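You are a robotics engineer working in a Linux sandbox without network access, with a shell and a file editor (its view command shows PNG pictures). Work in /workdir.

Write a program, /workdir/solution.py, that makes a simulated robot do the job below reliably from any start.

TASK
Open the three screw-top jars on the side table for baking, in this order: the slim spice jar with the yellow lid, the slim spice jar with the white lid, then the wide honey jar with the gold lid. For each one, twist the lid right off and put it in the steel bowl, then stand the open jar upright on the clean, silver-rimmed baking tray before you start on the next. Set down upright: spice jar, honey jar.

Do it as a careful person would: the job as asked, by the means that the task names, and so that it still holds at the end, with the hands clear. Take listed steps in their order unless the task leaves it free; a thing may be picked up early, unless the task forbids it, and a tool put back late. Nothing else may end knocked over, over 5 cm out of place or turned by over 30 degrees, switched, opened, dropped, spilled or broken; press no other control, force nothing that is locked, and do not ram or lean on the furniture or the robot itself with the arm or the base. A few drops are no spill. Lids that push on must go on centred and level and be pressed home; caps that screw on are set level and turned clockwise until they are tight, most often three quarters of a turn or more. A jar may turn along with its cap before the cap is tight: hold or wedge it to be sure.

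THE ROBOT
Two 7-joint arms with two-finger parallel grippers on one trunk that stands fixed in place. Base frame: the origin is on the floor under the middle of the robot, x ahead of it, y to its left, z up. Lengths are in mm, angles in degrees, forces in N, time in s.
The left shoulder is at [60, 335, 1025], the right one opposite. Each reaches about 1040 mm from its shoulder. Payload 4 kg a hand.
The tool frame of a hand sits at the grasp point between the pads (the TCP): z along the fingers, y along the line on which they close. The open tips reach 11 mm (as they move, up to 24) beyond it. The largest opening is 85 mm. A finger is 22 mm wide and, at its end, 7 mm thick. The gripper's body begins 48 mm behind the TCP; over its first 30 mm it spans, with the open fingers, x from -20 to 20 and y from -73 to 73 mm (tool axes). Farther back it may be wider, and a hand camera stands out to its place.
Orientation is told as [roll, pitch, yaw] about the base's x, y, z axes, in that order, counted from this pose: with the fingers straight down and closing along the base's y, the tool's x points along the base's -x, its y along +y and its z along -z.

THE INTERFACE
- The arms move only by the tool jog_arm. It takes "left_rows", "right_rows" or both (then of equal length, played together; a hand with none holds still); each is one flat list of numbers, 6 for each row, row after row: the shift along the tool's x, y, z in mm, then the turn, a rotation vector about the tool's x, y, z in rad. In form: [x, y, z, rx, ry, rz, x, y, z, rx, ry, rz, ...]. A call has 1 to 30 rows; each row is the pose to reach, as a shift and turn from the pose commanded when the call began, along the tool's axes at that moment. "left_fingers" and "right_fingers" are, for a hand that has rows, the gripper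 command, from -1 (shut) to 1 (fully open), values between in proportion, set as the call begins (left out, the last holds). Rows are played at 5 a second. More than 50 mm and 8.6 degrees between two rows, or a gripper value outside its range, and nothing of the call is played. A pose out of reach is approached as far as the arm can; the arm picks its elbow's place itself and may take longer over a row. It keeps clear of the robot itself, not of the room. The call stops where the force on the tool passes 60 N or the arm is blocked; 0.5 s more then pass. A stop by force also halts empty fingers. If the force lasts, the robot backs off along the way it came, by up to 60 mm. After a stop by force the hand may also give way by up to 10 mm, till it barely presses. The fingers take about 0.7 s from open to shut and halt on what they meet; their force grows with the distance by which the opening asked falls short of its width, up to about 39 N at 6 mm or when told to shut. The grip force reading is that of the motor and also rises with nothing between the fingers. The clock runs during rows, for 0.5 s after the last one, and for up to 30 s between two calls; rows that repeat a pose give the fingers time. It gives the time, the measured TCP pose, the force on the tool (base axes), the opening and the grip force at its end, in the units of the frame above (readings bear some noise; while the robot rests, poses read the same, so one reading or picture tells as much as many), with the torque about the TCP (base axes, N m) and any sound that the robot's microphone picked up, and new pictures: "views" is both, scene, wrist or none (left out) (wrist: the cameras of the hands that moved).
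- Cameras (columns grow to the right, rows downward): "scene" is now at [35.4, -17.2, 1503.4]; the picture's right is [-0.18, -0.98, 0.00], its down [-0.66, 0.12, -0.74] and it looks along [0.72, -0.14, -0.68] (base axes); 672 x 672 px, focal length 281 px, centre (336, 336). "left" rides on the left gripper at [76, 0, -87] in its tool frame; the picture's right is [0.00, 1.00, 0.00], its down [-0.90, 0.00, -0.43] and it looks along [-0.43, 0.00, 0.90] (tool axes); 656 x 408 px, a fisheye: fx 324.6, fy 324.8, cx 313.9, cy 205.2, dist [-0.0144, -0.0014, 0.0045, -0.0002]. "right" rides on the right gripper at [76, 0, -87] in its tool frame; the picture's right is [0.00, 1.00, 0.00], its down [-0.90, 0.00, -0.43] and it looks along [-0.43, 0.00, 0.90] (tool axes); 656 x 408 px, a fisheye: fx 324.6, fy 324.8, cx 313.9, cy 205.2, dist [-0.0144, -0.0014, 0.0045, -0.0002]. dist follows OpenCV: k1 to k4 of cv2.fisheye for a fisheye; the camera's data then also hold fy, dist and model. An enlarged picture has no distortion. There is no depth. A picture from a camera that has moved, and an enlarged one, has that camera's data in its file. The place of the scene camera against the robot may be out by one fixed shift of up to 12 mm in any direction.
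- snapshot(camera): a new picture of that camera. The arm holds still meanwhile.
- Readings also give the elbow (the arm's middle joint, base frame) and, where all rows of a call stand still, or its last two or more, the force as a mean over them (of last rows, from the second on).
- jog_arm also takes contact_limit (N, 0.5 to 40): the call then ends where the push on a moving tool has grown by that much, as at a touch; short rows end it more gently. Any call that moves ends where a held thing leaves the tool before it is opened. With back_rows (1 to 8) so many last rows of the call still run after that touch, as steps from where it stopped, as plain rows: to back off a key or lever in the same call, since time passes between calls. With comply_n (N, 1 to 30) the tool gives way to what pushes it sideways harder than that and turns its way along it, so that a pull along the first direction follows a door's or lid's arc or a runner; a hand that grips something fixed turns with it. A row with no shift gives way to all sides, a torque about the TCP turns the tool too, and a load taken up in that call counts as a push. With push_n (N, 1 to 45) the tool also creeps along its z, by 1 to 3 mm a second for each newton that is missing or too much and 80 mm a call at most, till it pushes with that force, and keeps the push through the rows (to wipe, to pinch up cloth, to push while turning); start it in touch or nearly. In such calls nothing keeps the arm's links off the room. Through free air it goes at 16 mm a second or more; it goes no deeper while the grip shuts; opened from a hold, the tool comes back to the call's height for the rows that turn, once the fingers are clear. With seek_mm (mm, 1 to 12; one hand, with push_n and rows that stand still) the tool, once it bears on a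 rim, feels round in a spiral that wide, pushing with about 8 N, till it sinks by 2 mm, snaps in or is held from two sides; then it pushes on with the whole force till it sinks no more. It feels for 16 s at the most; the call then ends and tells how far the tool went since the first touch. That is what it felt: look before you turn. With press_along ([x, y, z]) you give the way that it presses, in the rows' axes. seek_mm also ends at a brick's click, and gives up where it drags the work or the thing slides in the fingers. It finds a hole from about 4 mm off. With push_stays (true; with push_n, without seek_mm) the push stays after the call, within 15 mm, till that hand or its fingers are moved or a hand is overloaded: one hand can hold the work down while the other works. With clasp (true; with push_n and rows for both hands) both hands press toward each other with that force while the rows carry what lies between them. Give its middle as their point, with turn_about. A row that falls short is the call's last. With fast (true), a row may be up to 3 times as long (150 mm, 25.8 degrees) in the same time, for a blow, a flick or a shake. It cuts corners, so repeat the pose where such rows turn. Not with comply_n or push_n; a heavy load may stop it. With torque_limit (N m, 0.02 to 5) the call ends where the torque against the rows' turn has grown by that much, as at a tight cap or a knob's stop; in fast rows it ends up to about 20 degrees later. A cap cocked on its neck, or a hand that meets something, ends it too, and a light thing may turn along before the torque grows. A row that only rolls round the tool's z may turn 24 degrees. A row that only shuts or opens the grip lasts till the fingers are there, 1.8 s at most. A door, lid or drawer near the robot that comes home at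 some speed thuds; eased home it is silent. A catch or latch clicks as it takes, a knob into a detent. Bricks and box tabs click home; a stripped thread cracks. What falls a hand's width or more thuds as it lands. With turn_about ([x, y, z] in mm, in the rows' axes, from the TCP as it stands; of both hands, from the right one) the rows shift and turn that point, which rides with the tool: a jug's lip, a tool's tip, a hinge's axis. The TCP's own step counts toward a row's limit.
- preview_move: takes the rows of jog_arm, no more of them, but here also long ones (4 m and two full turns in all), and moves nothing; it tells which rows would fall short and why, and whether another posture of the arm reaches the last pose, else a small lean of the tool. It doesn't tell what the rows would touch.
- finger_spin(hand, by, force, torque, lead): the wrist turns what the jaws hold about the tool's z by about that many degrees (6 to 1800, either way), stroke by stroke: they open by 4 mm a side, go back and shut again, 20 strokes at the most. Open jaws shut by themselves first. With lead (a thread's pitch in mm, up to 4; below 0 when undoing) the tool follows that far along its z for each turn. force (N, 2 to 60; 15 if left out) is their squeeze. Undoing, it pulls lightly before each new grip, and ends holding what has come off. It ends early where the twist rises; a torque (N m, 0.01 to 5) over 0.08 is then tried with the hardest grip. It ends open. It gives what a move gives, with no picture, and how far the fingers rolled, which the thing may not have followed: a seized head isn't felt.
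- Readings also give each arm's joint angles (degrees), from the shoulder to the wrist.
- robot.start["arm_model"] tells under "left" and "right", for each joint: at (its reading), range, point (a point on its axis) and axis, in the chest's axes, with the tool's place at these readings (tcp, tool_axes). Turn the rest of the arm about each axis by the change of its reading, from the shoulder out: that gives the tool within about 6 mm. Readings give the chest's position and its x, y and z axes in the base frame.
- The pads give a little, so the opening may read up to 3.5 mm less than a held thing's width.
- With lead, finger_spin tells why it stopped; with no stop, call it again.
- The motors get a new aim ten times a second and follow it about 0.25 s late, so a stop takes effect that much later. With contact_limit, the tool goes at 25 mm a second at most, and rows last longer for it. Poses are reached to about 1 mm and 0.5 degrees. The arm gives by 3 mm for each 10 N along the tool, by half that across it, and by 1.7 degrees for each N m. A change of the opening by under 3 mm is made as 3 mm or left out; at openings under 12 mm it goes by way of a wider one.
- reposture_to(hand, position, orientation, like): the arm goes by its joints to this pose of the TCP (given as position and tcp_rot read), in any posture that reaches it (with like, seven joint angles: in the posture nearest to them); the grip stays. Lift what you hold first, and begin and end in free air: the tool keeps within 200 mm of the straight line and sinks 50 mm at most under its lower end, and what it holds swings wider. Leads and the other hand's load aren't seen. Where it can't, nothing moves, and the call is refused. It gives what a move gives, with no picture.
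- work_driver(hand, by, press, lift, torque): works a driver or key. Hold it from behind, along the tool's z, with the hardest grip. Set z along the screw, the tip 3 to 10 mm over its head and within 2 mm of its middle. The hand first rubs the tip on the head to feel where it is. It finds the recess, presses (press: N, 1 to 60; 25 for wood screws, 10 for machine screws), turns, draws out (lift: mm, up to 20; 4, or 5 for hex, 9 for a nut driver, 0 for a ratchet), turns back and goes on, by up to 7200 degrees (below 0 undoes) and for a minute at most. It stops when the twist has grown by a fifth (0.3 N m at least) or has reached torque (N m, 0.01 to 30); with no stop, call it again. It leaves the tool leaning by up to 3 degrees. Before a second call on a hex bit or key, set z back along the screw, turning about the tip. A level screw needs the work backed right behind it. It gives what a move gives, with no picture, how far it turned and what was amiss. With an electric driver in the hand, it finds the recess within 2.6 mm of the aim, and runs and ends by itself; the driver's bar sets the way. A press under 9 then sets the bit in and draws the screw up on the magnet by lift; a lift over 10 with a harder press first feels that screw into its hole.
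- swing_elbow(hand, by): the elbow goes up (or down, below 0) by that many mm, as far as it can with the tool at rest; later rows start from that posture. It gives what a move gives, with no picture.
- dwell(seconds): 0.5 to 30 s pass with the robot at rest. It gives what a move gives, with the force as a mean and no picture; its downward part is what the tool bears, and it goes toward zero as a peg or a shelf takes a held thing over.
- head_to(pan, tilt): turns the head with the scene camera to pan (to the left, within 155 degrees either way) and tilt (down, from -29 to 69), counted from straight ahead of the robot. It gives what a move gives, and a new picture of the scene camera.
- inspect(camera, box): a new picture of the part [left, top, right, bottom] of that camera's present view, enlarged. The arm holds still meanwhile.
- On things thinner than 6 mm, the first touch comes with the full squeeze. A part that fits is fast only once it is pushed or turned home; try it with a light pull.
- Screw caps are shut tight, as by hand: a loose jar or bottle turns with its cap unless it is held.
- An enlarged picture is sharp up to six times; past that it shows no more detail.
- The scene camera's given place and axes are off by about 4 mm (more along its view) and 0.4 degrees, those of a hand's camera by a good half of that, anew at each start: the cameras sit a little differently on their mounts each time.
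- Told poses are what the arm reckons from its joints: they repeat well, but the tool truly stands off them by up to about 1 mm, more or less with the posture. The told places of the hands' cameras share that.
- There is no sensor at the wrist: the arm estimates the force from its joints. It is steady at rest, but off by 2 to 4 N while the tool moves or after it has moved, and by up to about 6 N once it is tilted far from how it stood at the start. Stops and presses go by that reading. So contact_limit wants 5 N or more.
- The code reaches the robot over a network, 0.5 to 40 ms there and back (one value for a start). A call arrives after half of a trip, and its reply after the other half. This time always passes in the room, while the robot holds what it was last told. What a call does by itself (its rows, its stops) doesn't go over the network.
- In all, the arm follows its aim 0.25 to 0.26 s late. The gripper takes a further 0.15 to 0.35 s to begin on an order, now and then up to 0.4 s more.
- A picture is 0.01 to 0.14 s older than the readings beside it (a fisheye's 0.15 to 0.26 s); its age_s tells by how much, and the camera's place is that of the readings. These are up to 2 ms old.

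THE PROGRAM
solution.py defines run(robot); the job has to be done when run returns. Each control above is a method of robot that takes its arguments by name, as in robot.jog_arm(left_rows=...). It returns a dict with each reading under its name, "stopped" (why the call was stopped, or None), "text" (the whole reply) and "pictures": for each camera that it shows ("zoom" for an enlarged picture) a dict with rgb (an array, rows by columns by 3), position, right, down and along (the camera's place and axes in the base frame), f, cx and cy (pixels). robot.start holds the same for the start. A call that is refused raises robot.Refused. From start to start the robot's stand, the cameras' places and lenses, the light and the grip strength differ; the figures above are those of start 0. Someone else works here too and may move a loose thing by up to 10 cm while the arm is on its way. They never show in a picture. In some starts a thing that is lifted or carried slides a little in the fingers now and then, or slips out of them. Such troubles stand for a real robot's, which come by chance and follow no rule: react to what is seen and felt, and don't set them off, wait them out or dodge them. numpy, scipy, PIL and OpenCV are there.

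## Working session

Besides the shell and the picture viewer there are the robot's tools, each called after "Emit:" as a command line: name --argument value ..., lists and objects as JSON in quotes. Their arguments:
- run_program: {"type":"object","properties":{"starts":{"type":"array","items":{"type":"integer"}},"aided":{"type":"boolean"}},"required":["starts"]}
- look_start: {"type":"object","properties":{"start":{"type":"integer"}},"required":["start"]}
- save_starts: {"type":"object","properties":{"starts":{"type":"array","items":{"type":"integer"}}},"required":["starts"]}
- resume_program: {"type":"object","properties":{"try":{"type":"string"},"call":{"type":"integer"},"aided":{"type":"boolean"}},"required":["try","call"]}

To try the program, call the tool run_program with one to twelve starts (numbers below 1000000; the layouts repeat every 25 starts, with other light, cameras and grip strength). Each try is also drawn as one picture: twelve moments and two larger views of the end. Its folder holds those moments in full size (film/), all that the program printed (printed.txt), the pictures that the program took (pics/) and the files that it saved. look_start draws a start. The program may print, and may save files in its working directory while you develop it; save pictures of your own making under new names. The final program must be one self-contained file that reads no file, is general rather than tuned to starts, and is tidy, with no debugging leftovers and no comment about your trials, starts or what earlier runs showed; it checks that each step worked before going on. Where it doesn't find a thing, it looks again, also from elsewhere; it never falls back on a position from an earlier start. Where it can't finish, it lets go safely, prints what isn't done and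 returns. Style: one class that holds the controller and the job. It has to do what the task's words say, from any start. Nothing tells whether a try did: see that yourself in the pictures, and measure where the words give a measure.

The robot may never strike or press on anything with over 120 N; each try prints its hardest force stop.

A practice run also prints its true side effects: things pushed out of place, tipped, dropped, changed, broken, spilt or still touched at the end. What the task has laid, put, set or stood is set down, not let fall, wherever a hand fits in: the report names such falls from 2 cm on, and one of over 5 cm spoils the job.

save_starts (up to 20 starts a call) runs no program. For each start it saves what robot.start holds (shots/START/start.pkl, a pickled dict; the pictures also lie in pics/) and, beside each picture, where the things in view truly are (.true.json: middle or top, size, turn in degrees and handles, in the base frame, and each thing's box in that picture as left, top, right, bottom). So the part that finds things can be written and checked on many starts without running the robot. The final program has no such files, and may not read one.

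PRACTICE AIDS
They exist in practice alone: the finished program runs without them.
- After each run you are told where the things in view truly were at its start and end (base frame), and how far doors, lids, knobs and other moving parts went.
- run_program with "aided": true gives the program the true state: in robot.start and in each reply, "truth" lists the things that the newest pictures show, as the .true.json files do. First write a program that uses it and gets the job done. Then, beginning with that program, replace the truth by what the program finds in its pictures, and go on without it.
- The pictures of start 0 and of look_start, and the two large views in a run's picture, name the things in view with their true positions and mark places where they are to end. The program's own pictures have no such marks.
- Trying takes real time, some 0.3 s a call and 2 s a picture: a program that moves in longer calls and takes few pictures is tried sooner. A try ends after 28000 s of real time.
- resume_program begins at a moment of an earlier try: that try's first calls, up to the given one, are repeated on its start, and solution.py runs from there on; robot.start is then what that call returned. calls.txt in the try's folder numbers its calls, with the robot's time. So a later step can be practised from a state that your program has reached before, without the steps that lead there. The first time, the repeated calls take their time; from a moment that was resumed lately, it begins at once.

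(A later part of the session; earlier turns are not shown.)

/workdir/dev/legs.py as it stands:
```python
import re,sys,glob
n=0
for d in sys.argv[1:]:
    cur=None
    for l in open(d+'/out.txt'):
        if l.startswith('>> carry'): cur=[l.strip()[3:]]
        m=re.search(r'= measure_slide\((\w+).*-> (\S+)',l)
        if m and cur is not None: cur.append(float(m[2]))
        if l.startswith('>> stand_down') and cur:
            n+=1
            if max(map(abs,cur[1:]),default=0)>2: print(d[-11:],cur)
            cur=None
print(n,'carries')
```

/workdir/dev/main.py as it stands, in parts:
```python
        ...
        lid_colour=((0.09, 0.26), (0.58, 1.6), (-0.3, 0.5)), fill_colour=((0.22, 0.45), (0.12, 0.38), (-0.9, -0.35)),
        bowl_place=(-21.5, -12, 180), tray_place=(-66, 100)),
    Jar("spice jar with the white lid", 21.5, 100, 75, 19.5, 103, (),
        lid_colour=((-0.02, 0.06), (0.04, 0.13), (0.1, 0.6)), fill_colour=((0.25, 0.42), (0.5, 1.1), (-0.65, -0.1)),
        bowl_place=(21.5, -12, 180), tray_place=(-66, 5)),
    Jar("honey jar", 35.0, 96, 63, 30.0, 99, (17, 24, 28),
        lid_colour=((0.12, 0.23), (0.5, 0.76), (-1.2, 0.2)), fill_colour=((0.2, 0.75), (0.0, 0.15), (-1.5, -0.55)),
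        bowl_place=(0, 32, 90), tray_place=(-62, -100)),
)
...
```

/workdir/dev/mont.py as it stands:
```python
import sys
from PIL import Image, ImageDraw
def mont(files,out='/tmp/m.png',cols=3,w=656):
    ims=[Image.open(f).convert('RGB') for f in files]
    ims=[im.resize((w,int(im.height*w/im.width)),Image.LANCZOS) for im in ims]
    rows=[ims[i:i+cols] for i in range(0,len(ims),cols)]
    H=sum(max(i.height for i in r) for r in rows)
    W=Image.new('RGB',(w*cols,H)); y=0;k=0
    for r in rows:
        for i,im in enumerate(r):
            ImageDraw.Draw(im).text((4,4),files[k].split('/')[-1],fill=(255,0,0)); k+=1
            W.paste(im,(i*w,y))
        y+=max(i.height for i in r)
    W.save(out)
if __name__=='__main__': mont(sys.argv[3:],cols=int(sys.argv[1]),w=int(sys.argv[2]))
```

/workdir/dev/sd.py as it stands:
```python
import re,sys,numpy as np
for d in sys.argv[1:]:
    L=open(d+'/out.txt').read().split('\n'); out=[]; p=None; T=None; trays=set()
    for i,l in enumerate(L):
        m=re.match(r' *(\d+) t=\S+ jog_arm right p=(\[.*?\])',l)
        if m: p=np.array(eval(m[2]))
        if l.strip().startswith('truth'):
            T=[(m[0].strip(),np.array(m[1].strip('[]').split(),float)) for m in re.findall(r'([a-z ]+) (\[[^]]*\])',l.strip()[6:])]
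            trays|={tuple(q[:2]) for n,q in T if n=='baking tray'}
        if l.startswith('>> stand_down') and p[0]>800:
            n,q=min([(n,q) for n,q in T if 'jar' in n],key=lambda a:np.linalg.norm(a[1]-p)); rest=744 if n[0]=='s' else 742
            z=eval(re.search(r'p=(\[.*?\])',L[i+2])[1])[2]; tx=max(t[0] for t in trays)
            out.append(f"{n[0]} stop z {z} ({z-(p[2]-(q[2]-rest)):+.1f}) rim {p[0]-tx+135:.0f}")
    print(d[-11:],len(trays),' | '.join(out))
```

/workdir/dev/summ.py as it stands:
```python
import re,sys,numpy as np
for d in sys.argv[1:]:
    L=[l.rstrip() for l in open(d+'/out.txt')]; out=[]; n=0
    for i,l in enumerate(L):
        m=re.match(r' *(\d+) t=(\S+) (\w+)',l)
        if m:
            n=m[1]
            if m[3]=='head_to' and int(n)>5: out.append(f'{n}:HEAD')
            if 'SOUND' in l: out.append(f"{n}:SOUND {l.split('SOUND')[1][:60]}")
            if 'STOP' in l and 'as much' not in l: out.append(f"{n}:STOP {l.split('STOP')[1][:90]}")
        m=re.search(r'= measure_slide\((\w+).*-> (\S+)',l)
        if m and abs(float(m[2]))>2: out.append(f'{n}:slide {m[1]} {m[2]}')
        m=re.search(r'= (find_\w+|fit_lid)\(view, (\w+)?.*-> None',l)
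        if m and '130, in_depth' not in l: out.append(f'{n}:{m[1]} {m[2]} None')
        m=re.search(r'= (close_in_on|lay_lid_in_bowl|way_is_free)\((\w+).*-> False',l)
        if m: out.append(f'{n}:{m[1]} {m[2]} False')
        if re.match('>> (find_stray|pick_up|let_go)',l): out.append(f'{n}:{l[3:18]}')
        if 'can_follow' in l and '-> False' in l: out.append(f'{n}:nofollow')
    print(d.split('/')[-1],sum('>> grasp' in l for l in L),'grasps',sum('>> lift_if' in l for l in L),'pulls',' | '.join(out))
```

Emit:
run_program --starts '[37,32,26,10,40,41,42,43]' --aided true

```text
start 37: the program ran to its end; ended at 335 s after 212 calls; force stops 0; side effects: none; picture: runs/018_start37/film.png
truly, at the start (base frame, mm): spice jar middle [670.0, 50.0, 740.0], turned 180.0 degrees; baking tray top [950.0, 0.0, 694.0], turned -90.0 degrees; spice jar middle [670.0, -80.0, 740.0], turned 180.0 degrees; honey jar middle [670.0, -210.0, 738.0], turned 180.0 degrees; lid middle [670.0, -210.0, 782.0], turned 180.0 degrees; lid middle [670.0, -80.0, 784.0], turned 180.0 degrees; lid middle [670.0, 50.0, 784.0], turned 180.0 degrees; steel bowl middle [670.0, 230.0, 720.0], turned 180.0 degrees
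truly, at the end (base frame, mm): spice jar middle [887.0, 101.0, 744.0], turned 177.0 degrees; spice jar middle [891.0, 5.0, 744.0], turned 180.0 degrees; honey jar middle [891.0, -99.0, 742.0], turned -167.0 degrees; lid middle [670.0, 259.0, 709.0], turned -12.0 degrees; steel bowl middle [672.0, 230.0, 720.0], turned -179.0 degrees; lid middle [648.0, 214.0, 706.0], turned 56.0 degrees; lid middle [694.0, 216.0, 706.0], turned 56.0 degrees; floured tray middle [947.0, -564.0, 707.0], turned 180.0 degrees; cooling rack middle [870.0, 500.0, 699.0], turned -92.0 degrees
truly, parts that move: right low cupboard door turns from 0 (shut) to 108 (open) degrees: 0 at the start, 0 to 0 on the way, 0 at the end
All jars stand open on the tray, their lids lie in the bowl.

start 32: the program ran to its end; ended at 326 s after 202 calls; force stops 0; side effects: none; picture: runs/018_start32/film.png
truly, at the start (base frame, mm): spice jar middle [620.0, 100.0, 740.0], turned 180.0 degrees; baking tray top [900.0, 50.0, 694.0], turned -90.0 degrees; spice jar middle [620.0, -30.0, 740.0], turned 180.0 degrees; honey jar middle [620.0, -160.0, 738.0], turned 180.0 degrees; lid middle [620.0, -160.0, 782.0], turned 180.0 degrees; lid middle [620.0, -30.0, 784.0], turned 180.0 degrees; steel bowl middle [620.0, 280.0, 720.0], turned 180.0 degrees; lid middle [620.0, 100.0, 784.0], turned 180.0 degrees
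truly, at the end (base frame, mm): spice jar middle [837.0, 145.0, 744.0], turned 178.0 degrees; spice jar middle [833.0, 51.0, 744.0], turned 179.0 degrees; honey jar middle [838.0, -55.0, 742.0], turned -163.0 degrees; lid middle [620.0, 311.0, 719.0], turned -14.0 degrees; steel bowl middle [620.0, 279.0, 720.0], turned 180.0 degrees; lid middle [600.0, 268.0, 706.0], turned 55.0 degrees; lid middle [643.0, 269.0, 706.0], turned 57.0 degrees; floured tray middle [897.0, -514.0, 707.0], turned -180.0 degrees; cooling rack middle [820.0, 550.0, 699.0], turned -92.0 degrees
truly, parts that move: right low cupboard door turns from 0 (shut) to 108 (open) degrees: 0 at the start, 0 to 0 on the way, 0 at the end
All jars stand open on the tray, their lids lie in the bowl.

start 26: the program ran to its end; ended at 321 s after 203 calls; force stops 0; side effects: none; picture: runs/018_start26/film.png
truly, at the start (base frame, mm): spice jar middle [620.0, 100.0, 740.0], turned 180.0 degrees; baking tray top [900.0, 50.0, 694.0], turned -90.0 degrees; spice jar middle [620.0, -30.0, 740.0], turned 180.0 degrees; honey jar middle [620.0, -160.0, 738.0], turned 180.0 degrees; lid middle [620.0, -160.0, 782.0], turned 180.0 degrees; lid middle [620.0, -30.0, 784.0], turned 180.0 degrees; lid middle [620.0, 100.0, 784.0], turned 180.0 degrees; steel bowl middle [620.0, 280.0, 720.0], turned 180.0 degrees
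truly, at the end (base frame, mm): spice jar middle [821.0, 140.0, 744.0], turned 178.0 degrees; spice jar middle [818.0, 44.0, 744.0], turned 179.0 degrees; honey jar middle [820.0, -76.0, 742.0], turned -163.0 degrees; lid middle [620.0, 309.0, 719.0], turned -14.0 degrees; steel bowl middle [621.0, 278.0, 720.0], turned 180.0 degrees; lid middle [601.0, 265.0, 706.0], turned 57.0 degrees; lid middle [642.0, 265.0, 706.0], turned 56.0 degrees; floured tray middle [897.0, -514.0, 707.0], turned 180.0 degrees; cooling rack middle [820.0, 550.0, 699.0], turned -92.0 degrees
truly, parts that move: right low cupboard door turns from 0 (shut) to 108 (open) degrees: 0 at the start, 0 to 0 on the way, 0 at the end
All jars stand open on the tray, their lids lie in the bowl.

start 10: the program ran to its end; ended at 323 s after 201 calls; force stops 0; side effects: none; picture: runs/018_start10/film.png
truly, at the start (base frame, mm): spice jar middle [620.0, 100.0, 740.0], turned 180.0 degrees; baking tray top [900.0, 50.0, 694.0], turned -90.0 degrees; spice jar middle [620.0, -30.0, 740.0], turned 180.0 degrees; honey jar middle [620.0, -160.0, 738.0], turned 180.0 degrees; lid middle [620.0, -160.0, 782.0], turned 180.0 degrees; lid middle [620.0, 100.0, 784.0], turned 180.0 degrees; steel bowl middle [620.0, 280.0, 720.0], turned 180.0 degrees; lid middle [620.0, -30.0, 784.0], turned 180.0 degrees
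truly, at the end (base frame, mm): spice jar middle [830.0, 137.0, 744.0], turned 177.0 degrees; spice jar middle [833.0, 28.0, 744.0], turned 179.0 degrees; honey jar middle [835.0, -78.0, 742.0], turned -163.0 degrees; lid middle [621.0, 309.0, 709.0], turned -11.0 degrees; steel bowl middle [620.0, 280.0, 720.0], turned 179.0 degrees; lid middle [595.0, 266.0, 706.0], turned 53.0 degrees; lid middle [643.0, 264.0, 706.0], turned 53.0 degrees; floured tray middle [897.0, -514.0, 707.0], turned -180.0 degrees; cooling rack middle [820.0, 550.0, 699.0], turned -92.0 degrees
truly, parts that move: right low cupboard door turns from 0 (shut) to 108 (open) degrees: 0 at the start, 0 to 0 on the way, 0 at the end
All jars stand open on the tray, their lids lie in the bowl.

start 40: the program ran to its end; ended at 322 s after 202 calls; force stops 0; side effects: none; picture: runs/018_start40/film.png
truly, at the start (base frame, mm): spice jar middle [620.0, 100.0, 740.0], turned 180.0 degrees; baking tray top [900.0, 50.0, 694.0], turned -90.0 degrees; spice jar middle [620.0, -30.0, 740.0], turned 180.0 degrees; honey jar middle [620.0, -160.0, 738.0], turned 180.0 degrees; lid middle [620.0, -160.0, 782.0], turned 180.0 degrees; lid middle [620.0, 100.0, 784.0], turned 180.0 degrees; lid middle [620.0, -30.0, 784.0], turned 180.0 degrees; steel bowl middle [620.0, 280.0, 720.0], turned 180.0 degrees
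truly, at the end (base frame, mm): spice jar middle [821.0, 139.0, 744.0], turned 178.0 degrees; spice jar middle [825.0, 44.0, 744.0], turned 178.0 degrees; honey jar middle [829.0, -77.0, 742.0], turned -163.0 degrees; lid middle [616.0, 311.0, 709.0], turned -14.0 degrees; steel bowl middle [619.0, 283.0, 720.0], turned -179.0 degrees; lid middle [593.0, 268.0, 706.0], turned 54.0 degrees; lid middle [639.0, 267.0, 706.0], turned 56.0 degrees; floured tray middle [897.0, -514.0, 707.0], turned 180.0 degrees; cooling rack middle [820.0, 550.0, 699.0], turned -92.0 degrees
truly, parts that move: right low cupboard door turns from 0 (shut) to 108 (open) degrees: 0 at the start, 0 to 0 on the way, 0 at the end
All jars stand open on the tray, their lids lie in the bowl.

start 41: the program ran to its end; ended at 331 s after 210 calls; force stops 0; side effects: none; picture: runs/018_start41/film.png
truly, at the start (base frame, mm): spice jar middle [620.0, 50.0, 740.0], turned 180.0 degrees; baking tray top [900.0, 0.0, 694.0], turned -90.0 degrees; spice jar middle [620.0, -80.0, 740.0], turned 180.0 degrees; honey jar middle [620.0, -210.0, 738.0], turned 180.0 degrees; lid middle [620.0, 50.0, 784.0], turned 180.0 degrees; lid middle [620.0, -210.0, 782.0], turned 180.0 degrees; lid middle [620.0, -80.0, 784.0], turned 180.0 degrees; steel bowl middle [620.0, 230.0, 720.0], turned 180.0 degrees
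truly, at the end (base frame, mm): spice jar middle [827.0, 109.0, 744.0], turned 178.0 degrees; spice jar middle [830.0, 13.0, 744.0], turned 177.0 degrees; honey jar middle [830.0, -92.0, 742.0], turned -164.0 degrees; lid middle [621.0, 258.0, 709.0], turned -13.0 degrees; steel bowl middle [620.0, 229.0, 720.0], turned -180.0 degrees; lid middle [596.0, 215.0, 706.0], turned 54.0 degrees; lid middle [644.0, 213.0, 706.0], turned 55.0 degrees; floured tray middle [897.0, -564.0, 707.0], turned 180.0 degrees; cooling rack middle [820.0, 500.0, 699.0], turned -92.0 degrees
truly, parts that move: right low cupboard door turns from 0 (shut) to 108 (open) degrees: 0 at the start, 0 to 0 on the way, 0 at the end
All jars stand open on the tray, their lids lie in the bowl.

start 42: the program ran to its end; ended at 325 s after 202 calls; force stops 0; side effects: none; picture: runs/018_start42/film.png
truly, at the start (base frame, mm): spice jar middle [620.0, 100.0, 740.0], turned 180.0 degrees; baking tray top [900.0, 50.0, 694.0], turned -90.0 degrees; spice jar middle [620.0, -30.0, 740.0], turned 180.0 degrees; honey jar middle [620.0, -160.0, 738.0], turned 180.0 degrees; lid middle [620.0, -160.0, 782.0], turned 180.0 degrees; lid middle [620.0, -30.0, 784.0], turned 180.0 degrees; lid middle [620.0, 100.0, 784.0], turned 180.0 degrees; steel bowl middle [620.0, 280.0, 720.0], turned 180.0 degrees
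truly, at the end (base frame, mm): spice jar middle [827.0, 148.0, 744.0], turned 179.0 degrees; spice jar middle [828.0, 53.0, 744.0], turned 179.0 degrees; honey jar middle [830.0, -52.0, 742.0], turned -161.0 degrees; lid middle [620.0, 310.0, 718.0], turned -15.0 degrees; steel bowl middle [620.0, 279.0, 720.0], turned 180.0 degrees; lid middle [598.0, 267.0, 706.0], turned 58.0 degrees; lid middle [641.0, 266.0, 706.0], turned 57.0 degrees; floured tray middle [897.0, -514.0, 707.0], turned 180.0 degrees; cooling rack middle [820.0, 550.0, 699.0], turned -92.0 degrees
truly, parts that move: right low cupboard door turns from 0 (shut) to 108 (open) degrees: 0 at the start, 0 to 0 on the way, 0 at the end
All jars stand open on the tray, their lids lie in the bowl.

start 43: the program ran to its end; ended at 329 s after 211 calls; force stops 0; side effects: none; picture: runs/018_start43/film.png
truly, at the start (base frame, mm): spice jar middle [620.0, 50.0, 740.0], turned 180.0 degrees; baking tray top [900.0, 0.0, 694.0], turned -90.0 degrees; spice jar middle [620.0, -80.0, 740.0], turned 180.0 degrees; honey jar middle [620.0, -210.0, 738.0], turned 180.0 degrees; lid middle [620.0, -210.0, 782.0], turned 180.0 degrees; lid middle [620.0, 50.0, 784.0], turned 180.0 degrees; lid middle [620.0, -80.0, 784.0], turned 180.0 degrees; steel bowl middle [620.0, 230.0, 720.0], turned 180.0 degrees
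truly, at the end (base frame, mm): spice jar middle [836.0, 99.0, 744.0], turned 178.0 degrees; spice jar middle [836.0, 4.0, 744.0], turned 179.0 degrees; honey jar middle [837.0, -100.0, 742.0], turned -154.0 degrees; lid middle [619.0, 263.0, 719.0], turned -9.0 degrees; steel bowl middle [620.0, 230.0, 720.0], turned 180.0 degrees; lid middle [597.0, 219.0, 706.0], turned 56.0 degrees; lid middle [638.0, 219.0, 706.0], turned 56.0 degrees; floured tray middle [897.0, -564.0, 707.0], turned -180.0 degrees; cooling rack middle [820.0, 500.0, 699.0], turned -92.0 degrees
truly, parts that move: right low cupboard door turns from 0 (shut) to 108 (open) degrees: 0 at the start, 0 to 0 on the way, 0 at the end
All jars stand open on the tray, their lids lie in the bowl.
```

```bash
cd /workdir; python3 dev/summ.py runs/018*; python3 dev/legs.py runs/018*; python3 dev/sd.py runs/018*; grep -h "baking tray" runs/018_start26/out.txt | tail -1 | cut -c1-400
```

```text
018_start10 3 grasps 3 pulls 168:find_bowl None None
018_start26 3 grasps 3 pulls 168:find_bowl None None
018_start32 3 grasps 3 pulls 
018_start37 3 grasps 3 pulls 56:slide yellow 6.0 | 175:find_bowl None None
018_start40 3 grasps 3 pulls 167:find_bowl None None
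018_start41 3 grasps 3 pulls 
018_start42 3 grasps 3 pulls 167:find_bowl None None
018_start43 3 grasps 3 pulls 
018_start37 ['carry(yellow, 32, fn)', 1.0, 0.0, 6.0]
35 carries
018_start10 1 s stop z 738.3 (-0.1) rim 68 | s stop z 737.4 (+0.7) rim 68 | h stop z 737.5 (+0.4) rim 72
018_start26 1 s stop z 733.5 (+0.2) rim 54 | s stop z 738.7 (-0.1) rim 53 | h stop z 738.0 (+0.4) rim 56
018_start32 1 s stop z 734.7 (-0.3) rim 71 | s stop z 738.0 (+0.0) rim 68 | h stop z 737.2 (-0.4) rim 74
018_start37 1 s stop z 744.1 (+0.5) rim 75 | s stop z 737.3 (+0.0) rim 75 | h stop z 738.4 (+0.9) rim 77
018_start40 1 s stop z 740.7 (+0.2) rim 57 | s stop z 737.3 (-0.7) rim 59 | h stop z 737.4 (+0.3) rim 64
018_start41 1 s stop z 740.3 (-0.4) rim 62 | s stop z 737.5 (-0.4) rim 63 | h stop z 737.8 (+0.4) rim 67
018_start42 1 s stop z 741.0 (+0.4) rim 62 | s stop z 736.5 (-0.1) rim 63 | h stop z 737.2 (+0.2) rim 66
018_start43 1 s stop z 736.8 (+0.1) rim 70 | s stop z 737.3 (-0.4) rim 69 | h stop z 737.4 (+0.0) rim 73
       truth spice jar [821. 140. 744.] 0; baking tray [900.  50. 694.] ; spice jar [818.  44. 744.] 0; honey jar [820. -76. 742.] 0; lid [620. 309. 719.] 7; steel bowl [621. 278. 720.] 0; lid [601. 265. 706.] 0; lid [642. 265. 706.] 0
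```

View /workdir/runs/018_start26/film.png

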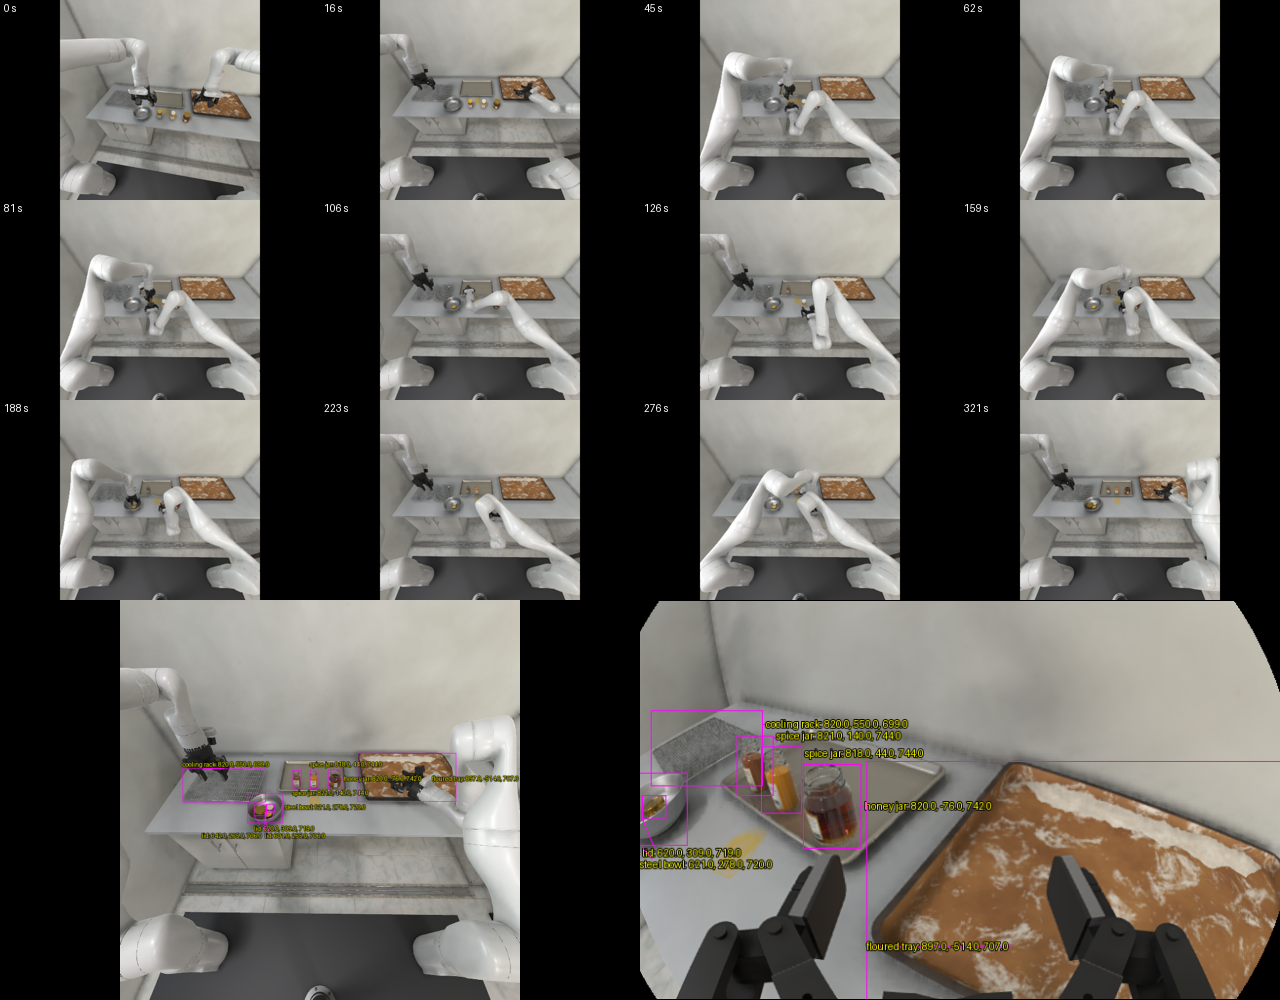

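```bash
cd /workdir; sed -i 's/tray_place=(-66, 100)/tray_place=(-60, 100)/; s/tray_place=(-66, 5)/tray_place=(-60, 5)/; s/tray_place=(-62, -100)/tray_place=(-56, -100)/' dev/main.py; cat dev/main.py dev/trace.py > solution.py
```

```text
(no output)
```

Emit:
run_program --starts '[44,45,46,47,48,49,50,51,52,53,54,55]'

```text
start 44: the program ran to its end; ended at 331 s after 212 calls; force stops 0; side effects: none; picture: runs/019_start44/film.png
truly, at the start (base frame, mm): spice jar middle [620.0, 50.0, 740.0], turned 180.0 degrees; baking tray top [900.0, 0.0, 694.0], turned -90.0 degrees; spice jar middle [620.0, -80.0, 740.0], turned 180.0 degrees; honey jar middle [620.0, -210.0, 738.0], turned 180.0 degrees; lid middle [620.0, -210.0, 782.0], turned 180.0 degrees; lid middle [620.0, -80.0, 784.0], turned 180.0 degrees; lid middle [620.0, 50.0, 784.0], turned 180.0 degrees; steel bowl middle [620.0, 230.0, 720.0], turned 180.0 degrees
truly, at the end (base frame, mm): spice jar middle [829.0, 102.0, 744.0], turned 177.0 degrees; spice jar middle [834.0, 9.0, 744.0], turned 177.0 degrees; honey jar middle [832.0, -96.0, 742.0], turned -153.0 degrees; lid middle [617.0, 261.0, 709.0], turned -13.0 degrees; steel bowl middle [619.0, 233.0, 720.0], turned -178.0 degrees; lid middle [594.0, 217.0, 706.0], turned 53.0 degrees; lid middle [641.0, 218.0, 706.0], turned 58.0 degrees; floured tray middle [897.0, -564.0, 707.0], turned 180.0 degrees; cooling rack middle [820.0, 500.0, 699.0], turned -92.0 degrees
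truly, parts that move: right low cupboard door turns from 0 (shut) to 108 (open) degrees: 0 at the start, 0 to 0 on the way, 0 at the end
All jars stand open on the tray, their lids lie in the bowl.

start 45: the program ran to its end; ended at 324 s after 210 calls; force stops 0; side effects: none; picture: runs/019_start45/film.png
truly, at the start (base frame, mm): spice jar middle [620.0, 50.0, 740.0], turned 180.0 degrees; baking tray top [900.0, 0.0, 694.0], turned -90.0 degrees; spice jar middle [620.0, -80.0, 740.0], turned 180.0 degrees; honey jar middle [620.0, -210.0, 738.0], turned 180.0 degrees; lid middle [620.0, -210.0, 782.0], turned 180.0 degrees; lid middle [620.0, 50.0, 784.0], turned 180.0 degrees; lid middle [620.0, -80.0, 784.0], turned 180.0 degrees; steel bowl middle [620.0, 230.0, 720.0], turned 180.0 degrees
truly, at the end (base frame, mm): spice jar middle [838.0, 91.0, 744.0], turned -180.0 degrees; spice jar middle [838.0, -6.0, 744.0], turned -173.0 degrees; honey jar middle [839.0, -125.0, 742.0], turned -154.0 degrees; lid middle [618.0, 260.0, 709.0], turned -7.0 degrees; steel bowl middle [619.0, 231.0, 720.0], turned -179.0 degrees; lid middle [595.0, 216.0, 706.0], turned 58.0 degrees; lid middle [642.0, 216.0, 706.0], turned 66.0 degrees; floured tray middle [897.0, -564.0, 707.0], turned -180.0 degrees; cooling rack middle [820.0, 500.0, 699.0], turned -92.0 degrees
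truly, parts that move: right low cupboard door turns from 0 (shut) to 108 (open) degrees: 0 at the start, 0 to 0 on the way, 0 at the end
All jars stand open on the tray, their lids lie in the bowl.

start 46: the program ran to its end; ended at 328 s after 211 calls; force stops 0; side effects: none; picture: runs/019_start46/film.png
truly, at the start (base frame, mm): spice jar middle [620.0, 50.0, 740.0], turned 180.0 degrees; baking tray top [900.0, 0.0, 694.0], turned -90.0 degrees; spice jar middle [620.0, -80.0, 740.0], turned 180.0 degrees; honey jar middle [620.0, -210.0, 738.0], turned 180.0 degrees; lid middle [620.0, 50.0, 784.0], turned 180.0 degrees; lid middle [620.0, -210.0, 782.0], turned 180.0 degrees; steel bowl middle [620.0, 230.0, 720.0], turned 180.0 degrees; lid middle [620.0, -80.0, 784.0], turned 180.0 degrees
truly, at the end (base frame, mm): spice jar middle [840.0, 89.0, 744.0], turned 178.0 degrees; baking tray top [900.0, 0.0, 694.0], turned -90.0 degrees; spice jar middle [841.0, -6.0, 744.0], turned -176.0 degrees; honey jar middle [841.0, -126.0, 742.0], turned -156.0 degrees; lid middle [621.0, 263.0, 712.0], turned -10.0 degrees; steel bowl middle [620.0, 235.0, 720.0], turned -180.0 degrees; lid middle [596.0, 221.0, 706.0], turned 54.0 degrees; lid middle [644.0, 219.0, 706.0], turned 64.0 degrees; floured tray middle [897.0, -564.0, 707.0], turned -180.0 degrees; cooling rack middle [820.0, 500.0, 699.0], turned -92.0 degrees
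truly, parts that move: right low cupboard door turns from 0 (shut) to 108 (open) degrees: 0 at the start, 0 to 0 on the way, 0 at the end
All jars stand open on the tray, their lids lie in the bowl.

start 47: the program ran to its end; ended at 361 s after 234 calls; force stops 0; side effects: none; picture: runs/019_start47/film.png
truly, at the start (base frame, mm): spice jar middle [620.0, 50.0, 740.0], turned 180.0 degrees; baking tray top [900.0, 0.0, 694.0], turned -90.0 degrees; spice jar middle [620.0, -80.0, 740.0], turned 180.0 degrees; honey jar middle [620.0, -210.0, 738.0], turned 180.0 degrees; lid middle [620.0, -210.0, 782.0], turned 180.0 degrees; lid middle [620.0, 50.0, 784.0], turned 180.0 degrees; lid middle [620.0, -80.0, 784.0], turned 180.0 degrees; steel bowl middle [620.0, 230.0, 720.0], turned 180.0 degrees
truly, at the end (base frame, mm): spice jar middle [834.0, 86.0, 744.0], turned 177.0 degrees; baking tray top [900.0, 0.0, 694.0], turned -90.0 degrees; spice jar middle [837.0, -23.0, 744.0], turned -174.0 degrees; honey jar middle [837.0, -129.0, 742.0], turned -156.0 degrees; lid middle [620.0, 260.0, 709.0], turned -9.0 degrees; steel bowl middle [620.0, 231.0, 720.0], turned -179.0 degrees; lid middle [596.0, 217.0, 706.0], turned 59.0 degrees; lid middle [643.0, 216.0, 706.0], turned 65.0 degrees; floured tray middle [897.0, -564.0, 707.0], turned 180.0 degrees; cooling rack middle [820.0, 500.0, 699.0], turned -92.0 degrees
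truly, parts that move: right low cupboard door turns from 0 (shut) to 108 (open) degrees: 0 at the start, 0 to 0 on the way, 0 at the end
All jars stand open on the tray, their lids lie in the bowl.

start 48: the program ran to its end; ended at 331 s after 211 calls; force stops 0; side effects: none; picture: runs/019_start48/film.png
truly, at the start (base frame, mm): spice jar middle [620.0, 50.0, 740.0], turned 180.0 degrees; baking tray top [900.0, 0.0, 694.0], turned -90.0 degrees; spice jar middle [620.0, -80.0, 740.0], turned 180.0 degrees; honey jar middle [620.0, -210.0, 738.0], turned 180.0 degrees; lid middle [620.0, -210.0, 782.0], turned 180.0 degrees; lid middle [620.0, -80.0, 784.0], turned 180.0 degrees; lid middle [620.0, 50.0, 784.0], turned 180.0 degrees; steel bowl middle [620.0, 230.0, 720.0], turned 180.0 degrees
truly, at the end (base frame, mm): spice jar middle [841.0, 99.0, 744.0], turned 179.0 degrees; spice jar middle [842.0, 0.0, 744.0], turned 180.0 degrees; honey jar middle [844.0, -106.0, 742.0], turned -153.0 degrees; lid middle [626.0, 260.0, 719.0], turned -10.0 degrees; steel bowl middle [621.0, 228.0, 720.0], turned 179.0 degrees; lid middle [604.0, 217.0, 706.0], turned 52.0 degrees; lid middle [644.0, 216.0, 706.0], turned 55.0 degrees; floured tray middle [897.0, -564.0, 707.0], turned 180.0 degrees; cooling rack middle [820.0, 500.0, 699.0], turned -92.0 degrees
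truly, parts that move: right low cupboard door turns from 0 (shut) to 108 (open) degrees: 0 at the start, 0 to 0 on the way, 0 at the end
All jars stand open on the tray, their lids lie in the bowl.

start 49: the program ran to its end; ended at 330 s after 211 calls; force stops 0; side effects: none; picture: runs/019_start49/film.png
truly, at the start (base frame, mm): spice jar middle [620.0, 50.0, 740.0], turned 180.0 degrees; baking tray top [900.0, 0.0, 694.0], turned -90.0 degrees; spice jar middle [620.0, -80.0, 740.0], turned 180.0 degrees; honey jar middle [620.0, -210.0, 738.0], turned 180.0 degrees; lid middle [620.0, -210.0, 782.0], turned 180.0 degrees; lid middle [620.0, 50.0, 784.0], turned 180.0 degrees; lid middle [620.0, -80.0, 784.0], turned 180.0 degrees; steel bowl middle [620.0, 230.0, 720.0], turned 180.0 degrees
truly, at the end (base frame, mm): spice jar middle [842.0, 100.0, 744.0], turned 179.0 degrees; spice jar middle [843.0, 5.0, 744.0], turned 180.0 degrees; honey jar middle [846.0, -99.0, 742.0], turned -162.0 degrees; lid middle [622.0, 260.0, 710.0], turned -13.0 degrees; steel bowl middle [621.0, 230.0, 720.0], turned 179.0 degrees; lid middle [601.0, 215.0, 706.0], turned 57.0 degrees; lid middle [646.0, 216.0, 706.0], turned 58.0 degrees; floured tray middle [897.0, -564.0, 707.0], turned -180.0 degrees; cooling rack middle [820.0, 500.0, 699.0], turned -92.0 degrees
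truly, parts that move: right low cupboard door turns from 0 (shut) to 108 (open) degrees: 0 at the start, 0 to 0 on the way, 0 at the end
All jars stand open on the tray, their lids lie in the bowl.

start 50: the program ran to its end; ended at 364 s after 247 calls; force stops 0; side effects: none; picture: runs/019_start50/film.png
truly, at the start (base frame, mm): spice jar middle [670.0, 50.0, 740.0], turned 180.0 degrees; baking tray top [950.0, 0.0, 694.0], turned -90.0 degrees; spice jar middle [670.0, -80.0, 740.0], turned 180.0 degrees; honey jar middle [670.0, -210.0, 738.0], turned 180.0 degrees; lid middle [670.0, 50.0, 784.0], turned 180.0 degrees; lid middle [670.0, -210.0, 782.0], turned 180.0 degrees; lid middle [670.0, -80.0, 784.0], turned 180.0 degrees; steel bowl middle [670.0, 230.0, 720.0], turned 180.0 degrees
truly, at the end (base frame, mm): spice jar middle [896.0, 100.0, 744.0], turned 178.0 degrees; spice jar middle [897.0, 4.0, 744.0], turned 176.0 degrees; honey jar middle [901.0, -100.0, 742.0], turned -172.0 degrees; lid middle [670.0, 259.0, 709.0], turned -23.0 degrees; steel bowl middle [669.0, 230.0, 720.0], turned -179.0 degrees; lid middle [645.0, 216.0, 706.0], turned 54.0 degrees; lid middle [692.0, 215.0, 706.0], turned 56.0 degrees; floured tray middle [947.0, -564.0, 707.0], turned 180.0 degrees; cooling rack middle [870.0, 500.0, 699.0], turned -92.0 degrees
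truly, parts that move: right low cupboard door turns from 0 (shut) to 108 (open) degrees: 0 at the start, 0 to 0 on the way, 0 at the end
All jars stand open on the tray, their lids lie in the bowl.

start 51: the program ran to its end; ended at 316 s after 202 calls; force stops 0; side effects: none; picture: runs/019_start51/film.png
truly, at the start (base frame, mm): spice jar middle [620.0, 100.0, 740.0], turned 180.0 degrees; baking tray top [900.0, 50.0, 694.0], turned -90.0 degrees; spice jar middle [620.0, -30.0, 740.0], turned 180.0 degrees; honey jar middle [620.0, -160.0, 738.0], turned 180.0 degrees; lid middle [620.0, -160.0, 782.0], turned 180.0 degrees; lid middle [620.0, 100.0, 784.0], turned 180.0 degrees; lid middle [620.0, -30.0, 784.0], turned 180.0 degrees; steel bowl middle [620.0, 280.0, 720.0], turned 180.0 degrees
truly, at the end (base frame, mm): spice jar middle [833.0, 143.0, 744.0], turned 178.0 degrees; spice jar middle [834.0, 49.0, 744.0], turned 180.0 degrees; honey jar middle [835.0, -56.0, 742.0], turned -159.0 degrees; lid middle [618.0, 311.0, 719.0], turned -12.0 degrees; steel bowl middle [620.0, 280.0, 720.0], turned 180.0 degrees; lid middle [598.0, 268.0, 706.0], turned 57.0 degrees; lid middle [641.0, 268.0, 706.0], turned 55.0 degrees; floured tray middle [897.0, -514.0, 707.0], turned 180.0 degrees; cooling rack middle [820.0, 550.0, 699.0], turned -92.0 degrees
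truly, parts that move: right low cupboard door turns from 0 (shut) to 108 (open) degrees: 0 at the start, 0 to 0 on the way, 0 at the end
All jars stand open on the tray, their lids lie in the bowl.

start 52: the program ran to its end; ended at 324 s after 212 calls; force stops 0; side effects: none; picture: runs/019_start52/film.png
truly, at the start (base frame, mm): spice jar middle [620.0, 50.0, 740.0], turned 180.0 degrees; baking tray top [900.0, 0.0, 694.0], turned -90.0 degrees; spice jar middle [620.0, -80.0, 740.0], turned 180.0 degrees; honey jar middle [620.0, -210.0, 738.0], turned 180.0 degrees; lid middle [620.0, -210.0, 782.0], turned 180.0 degrees; lid middle [620.0, 50.0, 784.0], turned 180.0 degrees; lid middle [620.0, -80.0, 784.0], turned 180.0 degrees; steel bowl middle [620.0, 230.0, 720.0], turned 180.0 degrees
truly, at the end (base frame, mm): spice jar middle [830.0, 95.0, 744.0], turned 180.0 degrees; spice jar middle [829.0, 0.0, 744.0], turned -173.0 degrees; honey jar middle [833.0, -119.0, 742.0], turned -153.0 degrees; lid middle [621.0, 259.0, 719.0], turned -11.0 degrees; steel bowl middle [622.0, 226.0, 720.0], turned 179.0 degrees; lid middle [602.0, 214.0, 706.0], turned 57.0 degrees; lid middle [642.0, 214.0, 706.0], turned 68.0 degrees; floured tray middle [897.0, -564.0, 707.0], turned 180.0 degrees; cooling rack middle [820.0, 500.0, 699.0], turned -92.0 degrees
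truly, parts that move: right low cupboard door turns from 0 (shut) to 108 (open) degrees: 0 at the start, 0 to 0 on the way, 0 at the end
All jars stand open on the tray, their lids lie in the bowl.

start 53: the program ran to its end; ended at 330 s after 211 calls; force stops 0; side effects: none; picture: runs/019_start53/film.png
truly, at the start (base frame, mm): spice jar middle [670.0, 50.0, 740.0], turned 180.0 degrees; baking tray top [950.0, 0.0, 694.0], turned -90.0 degrees; spice jar middle [670.0, -80.0, 740.0], turned 180.0 degrees; honey jar middle [670.0, -210.0, 738.0], turned 180.0 degrees; lid middle [670.0, -210.0, 782.0], turned 180.0 degrees; lid middle [670.0, 50.0, 784.0], turned 180.0 degrees; steel bowl middle [670.0, 230.0, 720.0], turned 180.0 degrees; lid middle [670.0, -80.0, 784.0], turned 180.0 degrees
truly, at the end (base frame, mm): spice jar middle [886.0, 102.0, 744.0], turned 179.0 degrees; spice jar middle [885.0, 8.0, 744.0], turned 180.0 degrees; honey jar middle [886.0, -98.0, 742.0], turned -168.0 degrees; lid middle [667.0, 260.0, 718.0], turned -19.0 degrees; steel bowl middle [670.0, 229.0, 720.0], turned -180.0 degrees; lid middle [650.0, 215.0, 706.0], turned 58.0 degrees; lid middle [690.0, 218.0, 706.0], turned 55.0 degrees; floured tray middle [947.0, -564.0, 707.0], turned 180.0 degrees; cooling rack middle [870.0, 500.0, 699.0], turned -92.0 degrees
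truly, parts that move: right low cupboard door turns from 0 (shut) to 108 (open) degrees: 0 at the start, 0 to 0 on the way, 0 at the end
All jars stand open on the tray, their lids lie in the bowl.

start 54: the program ran to its end; ended at 316 s after 202 calls; force stops 0; side effects: none; picture: runs/019_start54/film.png
truly, at the start (base frame, mm): spice jar middle [620.0, 100.0, 740.0], turned 180.0 degrees; baking tray top [900.0, 50.0, 694.0], turned -90.0 degrees; spice jar middle [620.0, -30.0, 740.0], turned 180.0 degrees; honey jar middle [620.0, -160.0, 738.0], turned 180.0 degrees; lid middle [620.0, -160.0, 782.0], turned 180.0 degrees; lid middle [620.0, -30.0, 784.0], turned 180.0 degrees; lid middle [620.0, 100.0, 784.0], turned 180.0 degrees; steel bowl middle [620.0, 280.0, 720.0], turned 180.0 degrees
truly, at the end (base frame, mm): spice jar middle [844.0, 145.0, 744.0], turned -180.0 degrees; spice jar middle [846.0, 52.0, 744.0], turned 180.0 degrees; honey jar middle [846.0, -54.0, 742.0], turned -167.0 degrees; lid middle [619.0, 311.0, 719.0], turned -18.0 degrees; steel bowl middle [620.0, 279.0, 720.0], turned -180.0 degrees; lid middle [597.0, 268.0, 706.0], turned 54.0 degrees; lid middle [641.0, 268.0, 706.0], turned 57.0 degrees; floured tray middle [897.0, -514.0, 707.0], turned 180.0 degrees; cooling rack middle [820.0, 550.0, 699.0], turned -92.0 degrees
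truly, parts that move: right low cupboard door turns from 0 (shut) to 108 (open) degrees: 0 at the start, 0 to 0 on the way, 0 at the end
All jars stand open on the tray, their lids lie in the bowl.

start 55: the program ran to its end; ended at 323 s after 211 calls; force stops 0; side effects: none; picture: runs/019_start55/film.png
truly, at the start (base frame, mm): spice jar middle [620.0, 50.0, 740.0], turned 180.0 degrees; baking tray top [900.0, 0.0, 694.0], turned -90.0 degrees; spice jar middle [620.0, -80.0, 740.0], turned 180.0 degrees; honey jar middle [620.0, -210.0, 738.0], turned 180.0 degrees; lid middle [620.0, -210.0, 782.0], turned 180.0 degrees; lid middle [620.0, 50.0, 784.0], turned 180.0 degrees; steel bowl middle [620.0, 230.0, 720.0], turned 180.0 degrees; lid middle [620.0, -80.0, 784.0], turned 180.0 degrees
truly, at the end (base frame, mm): spice jar middle [825.0, 102.0, 744.0], turned 177.0 degrees; spice jar middle [830.0, 8.0, 744.0], turned -180.0 degrees; honey jar middle [832.0, -98.0, 742.0], turned -153.0 degrees; lid middle [619.0, 261.0, 719.0], turned -12.0 degrees; steel bowl middle [620.0, 230.0, 720.0], turned 180.0 degrees; lid middle [600.0, 219.0, 706.0], turned 58.0 degrees; lid middle [642.0, 219.0, 706.0], turned 58.0 degrees; floured tray middle [897.0, -564.0, 707.0], turned 180.0 degrees; cooling rack middle [820.0, 500.0, 699.0], turned -92.0 degrees
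truly, parts that move: right low cupboard door turns from 0 (shut) to 108 (open) degrees: 0 at the start, 0 to 0 on the way, 0 at the end
All jars stand open on the tray, their lids lie in the bowl.
```

```bash
cd /workdir; python3 dev/summ.py runs/019*; python3 dev/legs.py runs/019*; python3 dev/mont.py 4 380 $(for d in runs/019*; do ls $d/pics/*zoom.png | tail -1; done)
```

```text
019_start44 3 grasps 3 pulls 193:slide honey 6.0
019_start45 3 grasps 3 pulls 174:find_bowl None None
019_start46 3 grasps 3 pulls 
019_start47 4 grasps 3 pulls 51:slide yellow 15.0 | 196:find_bowl None None
019_start48 3 grasps 3 pulls 
019_start49 3 grasps 3 pulls 174:find_bowl None None
019_start50 5 grasps 3 pulls 121:slide white 7.0 | 168:slide honey 4.0
019_start51 3 grasps 3 pulls 54:slide yellow 4.0 | 56:slide yellow 3.0 | 167:find_bowl None None
019_start52 3 grasps 3 pulls 
019_start53 3 grasps 3 pulls 
019_start54 3 grasps 3 pulls 167:find_bowl None None
019_start55 3 grasps 3 pulls 
019_start44 ['carry(honey, 32, fn)', 0.0, 1.0, 6.0]
019_start47 ['carry(yellow, 32, fn)', 15.0]
019_start50 ['carry(white, 32, fn)', 0.0, 7.0]
019_start50 ['carry(honey, 18, fn)', 0.0, 4.0]
019_start51 ['carry(yellow, 32, fn)', 0.0, 4.0, 3.0]
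60 carries
```

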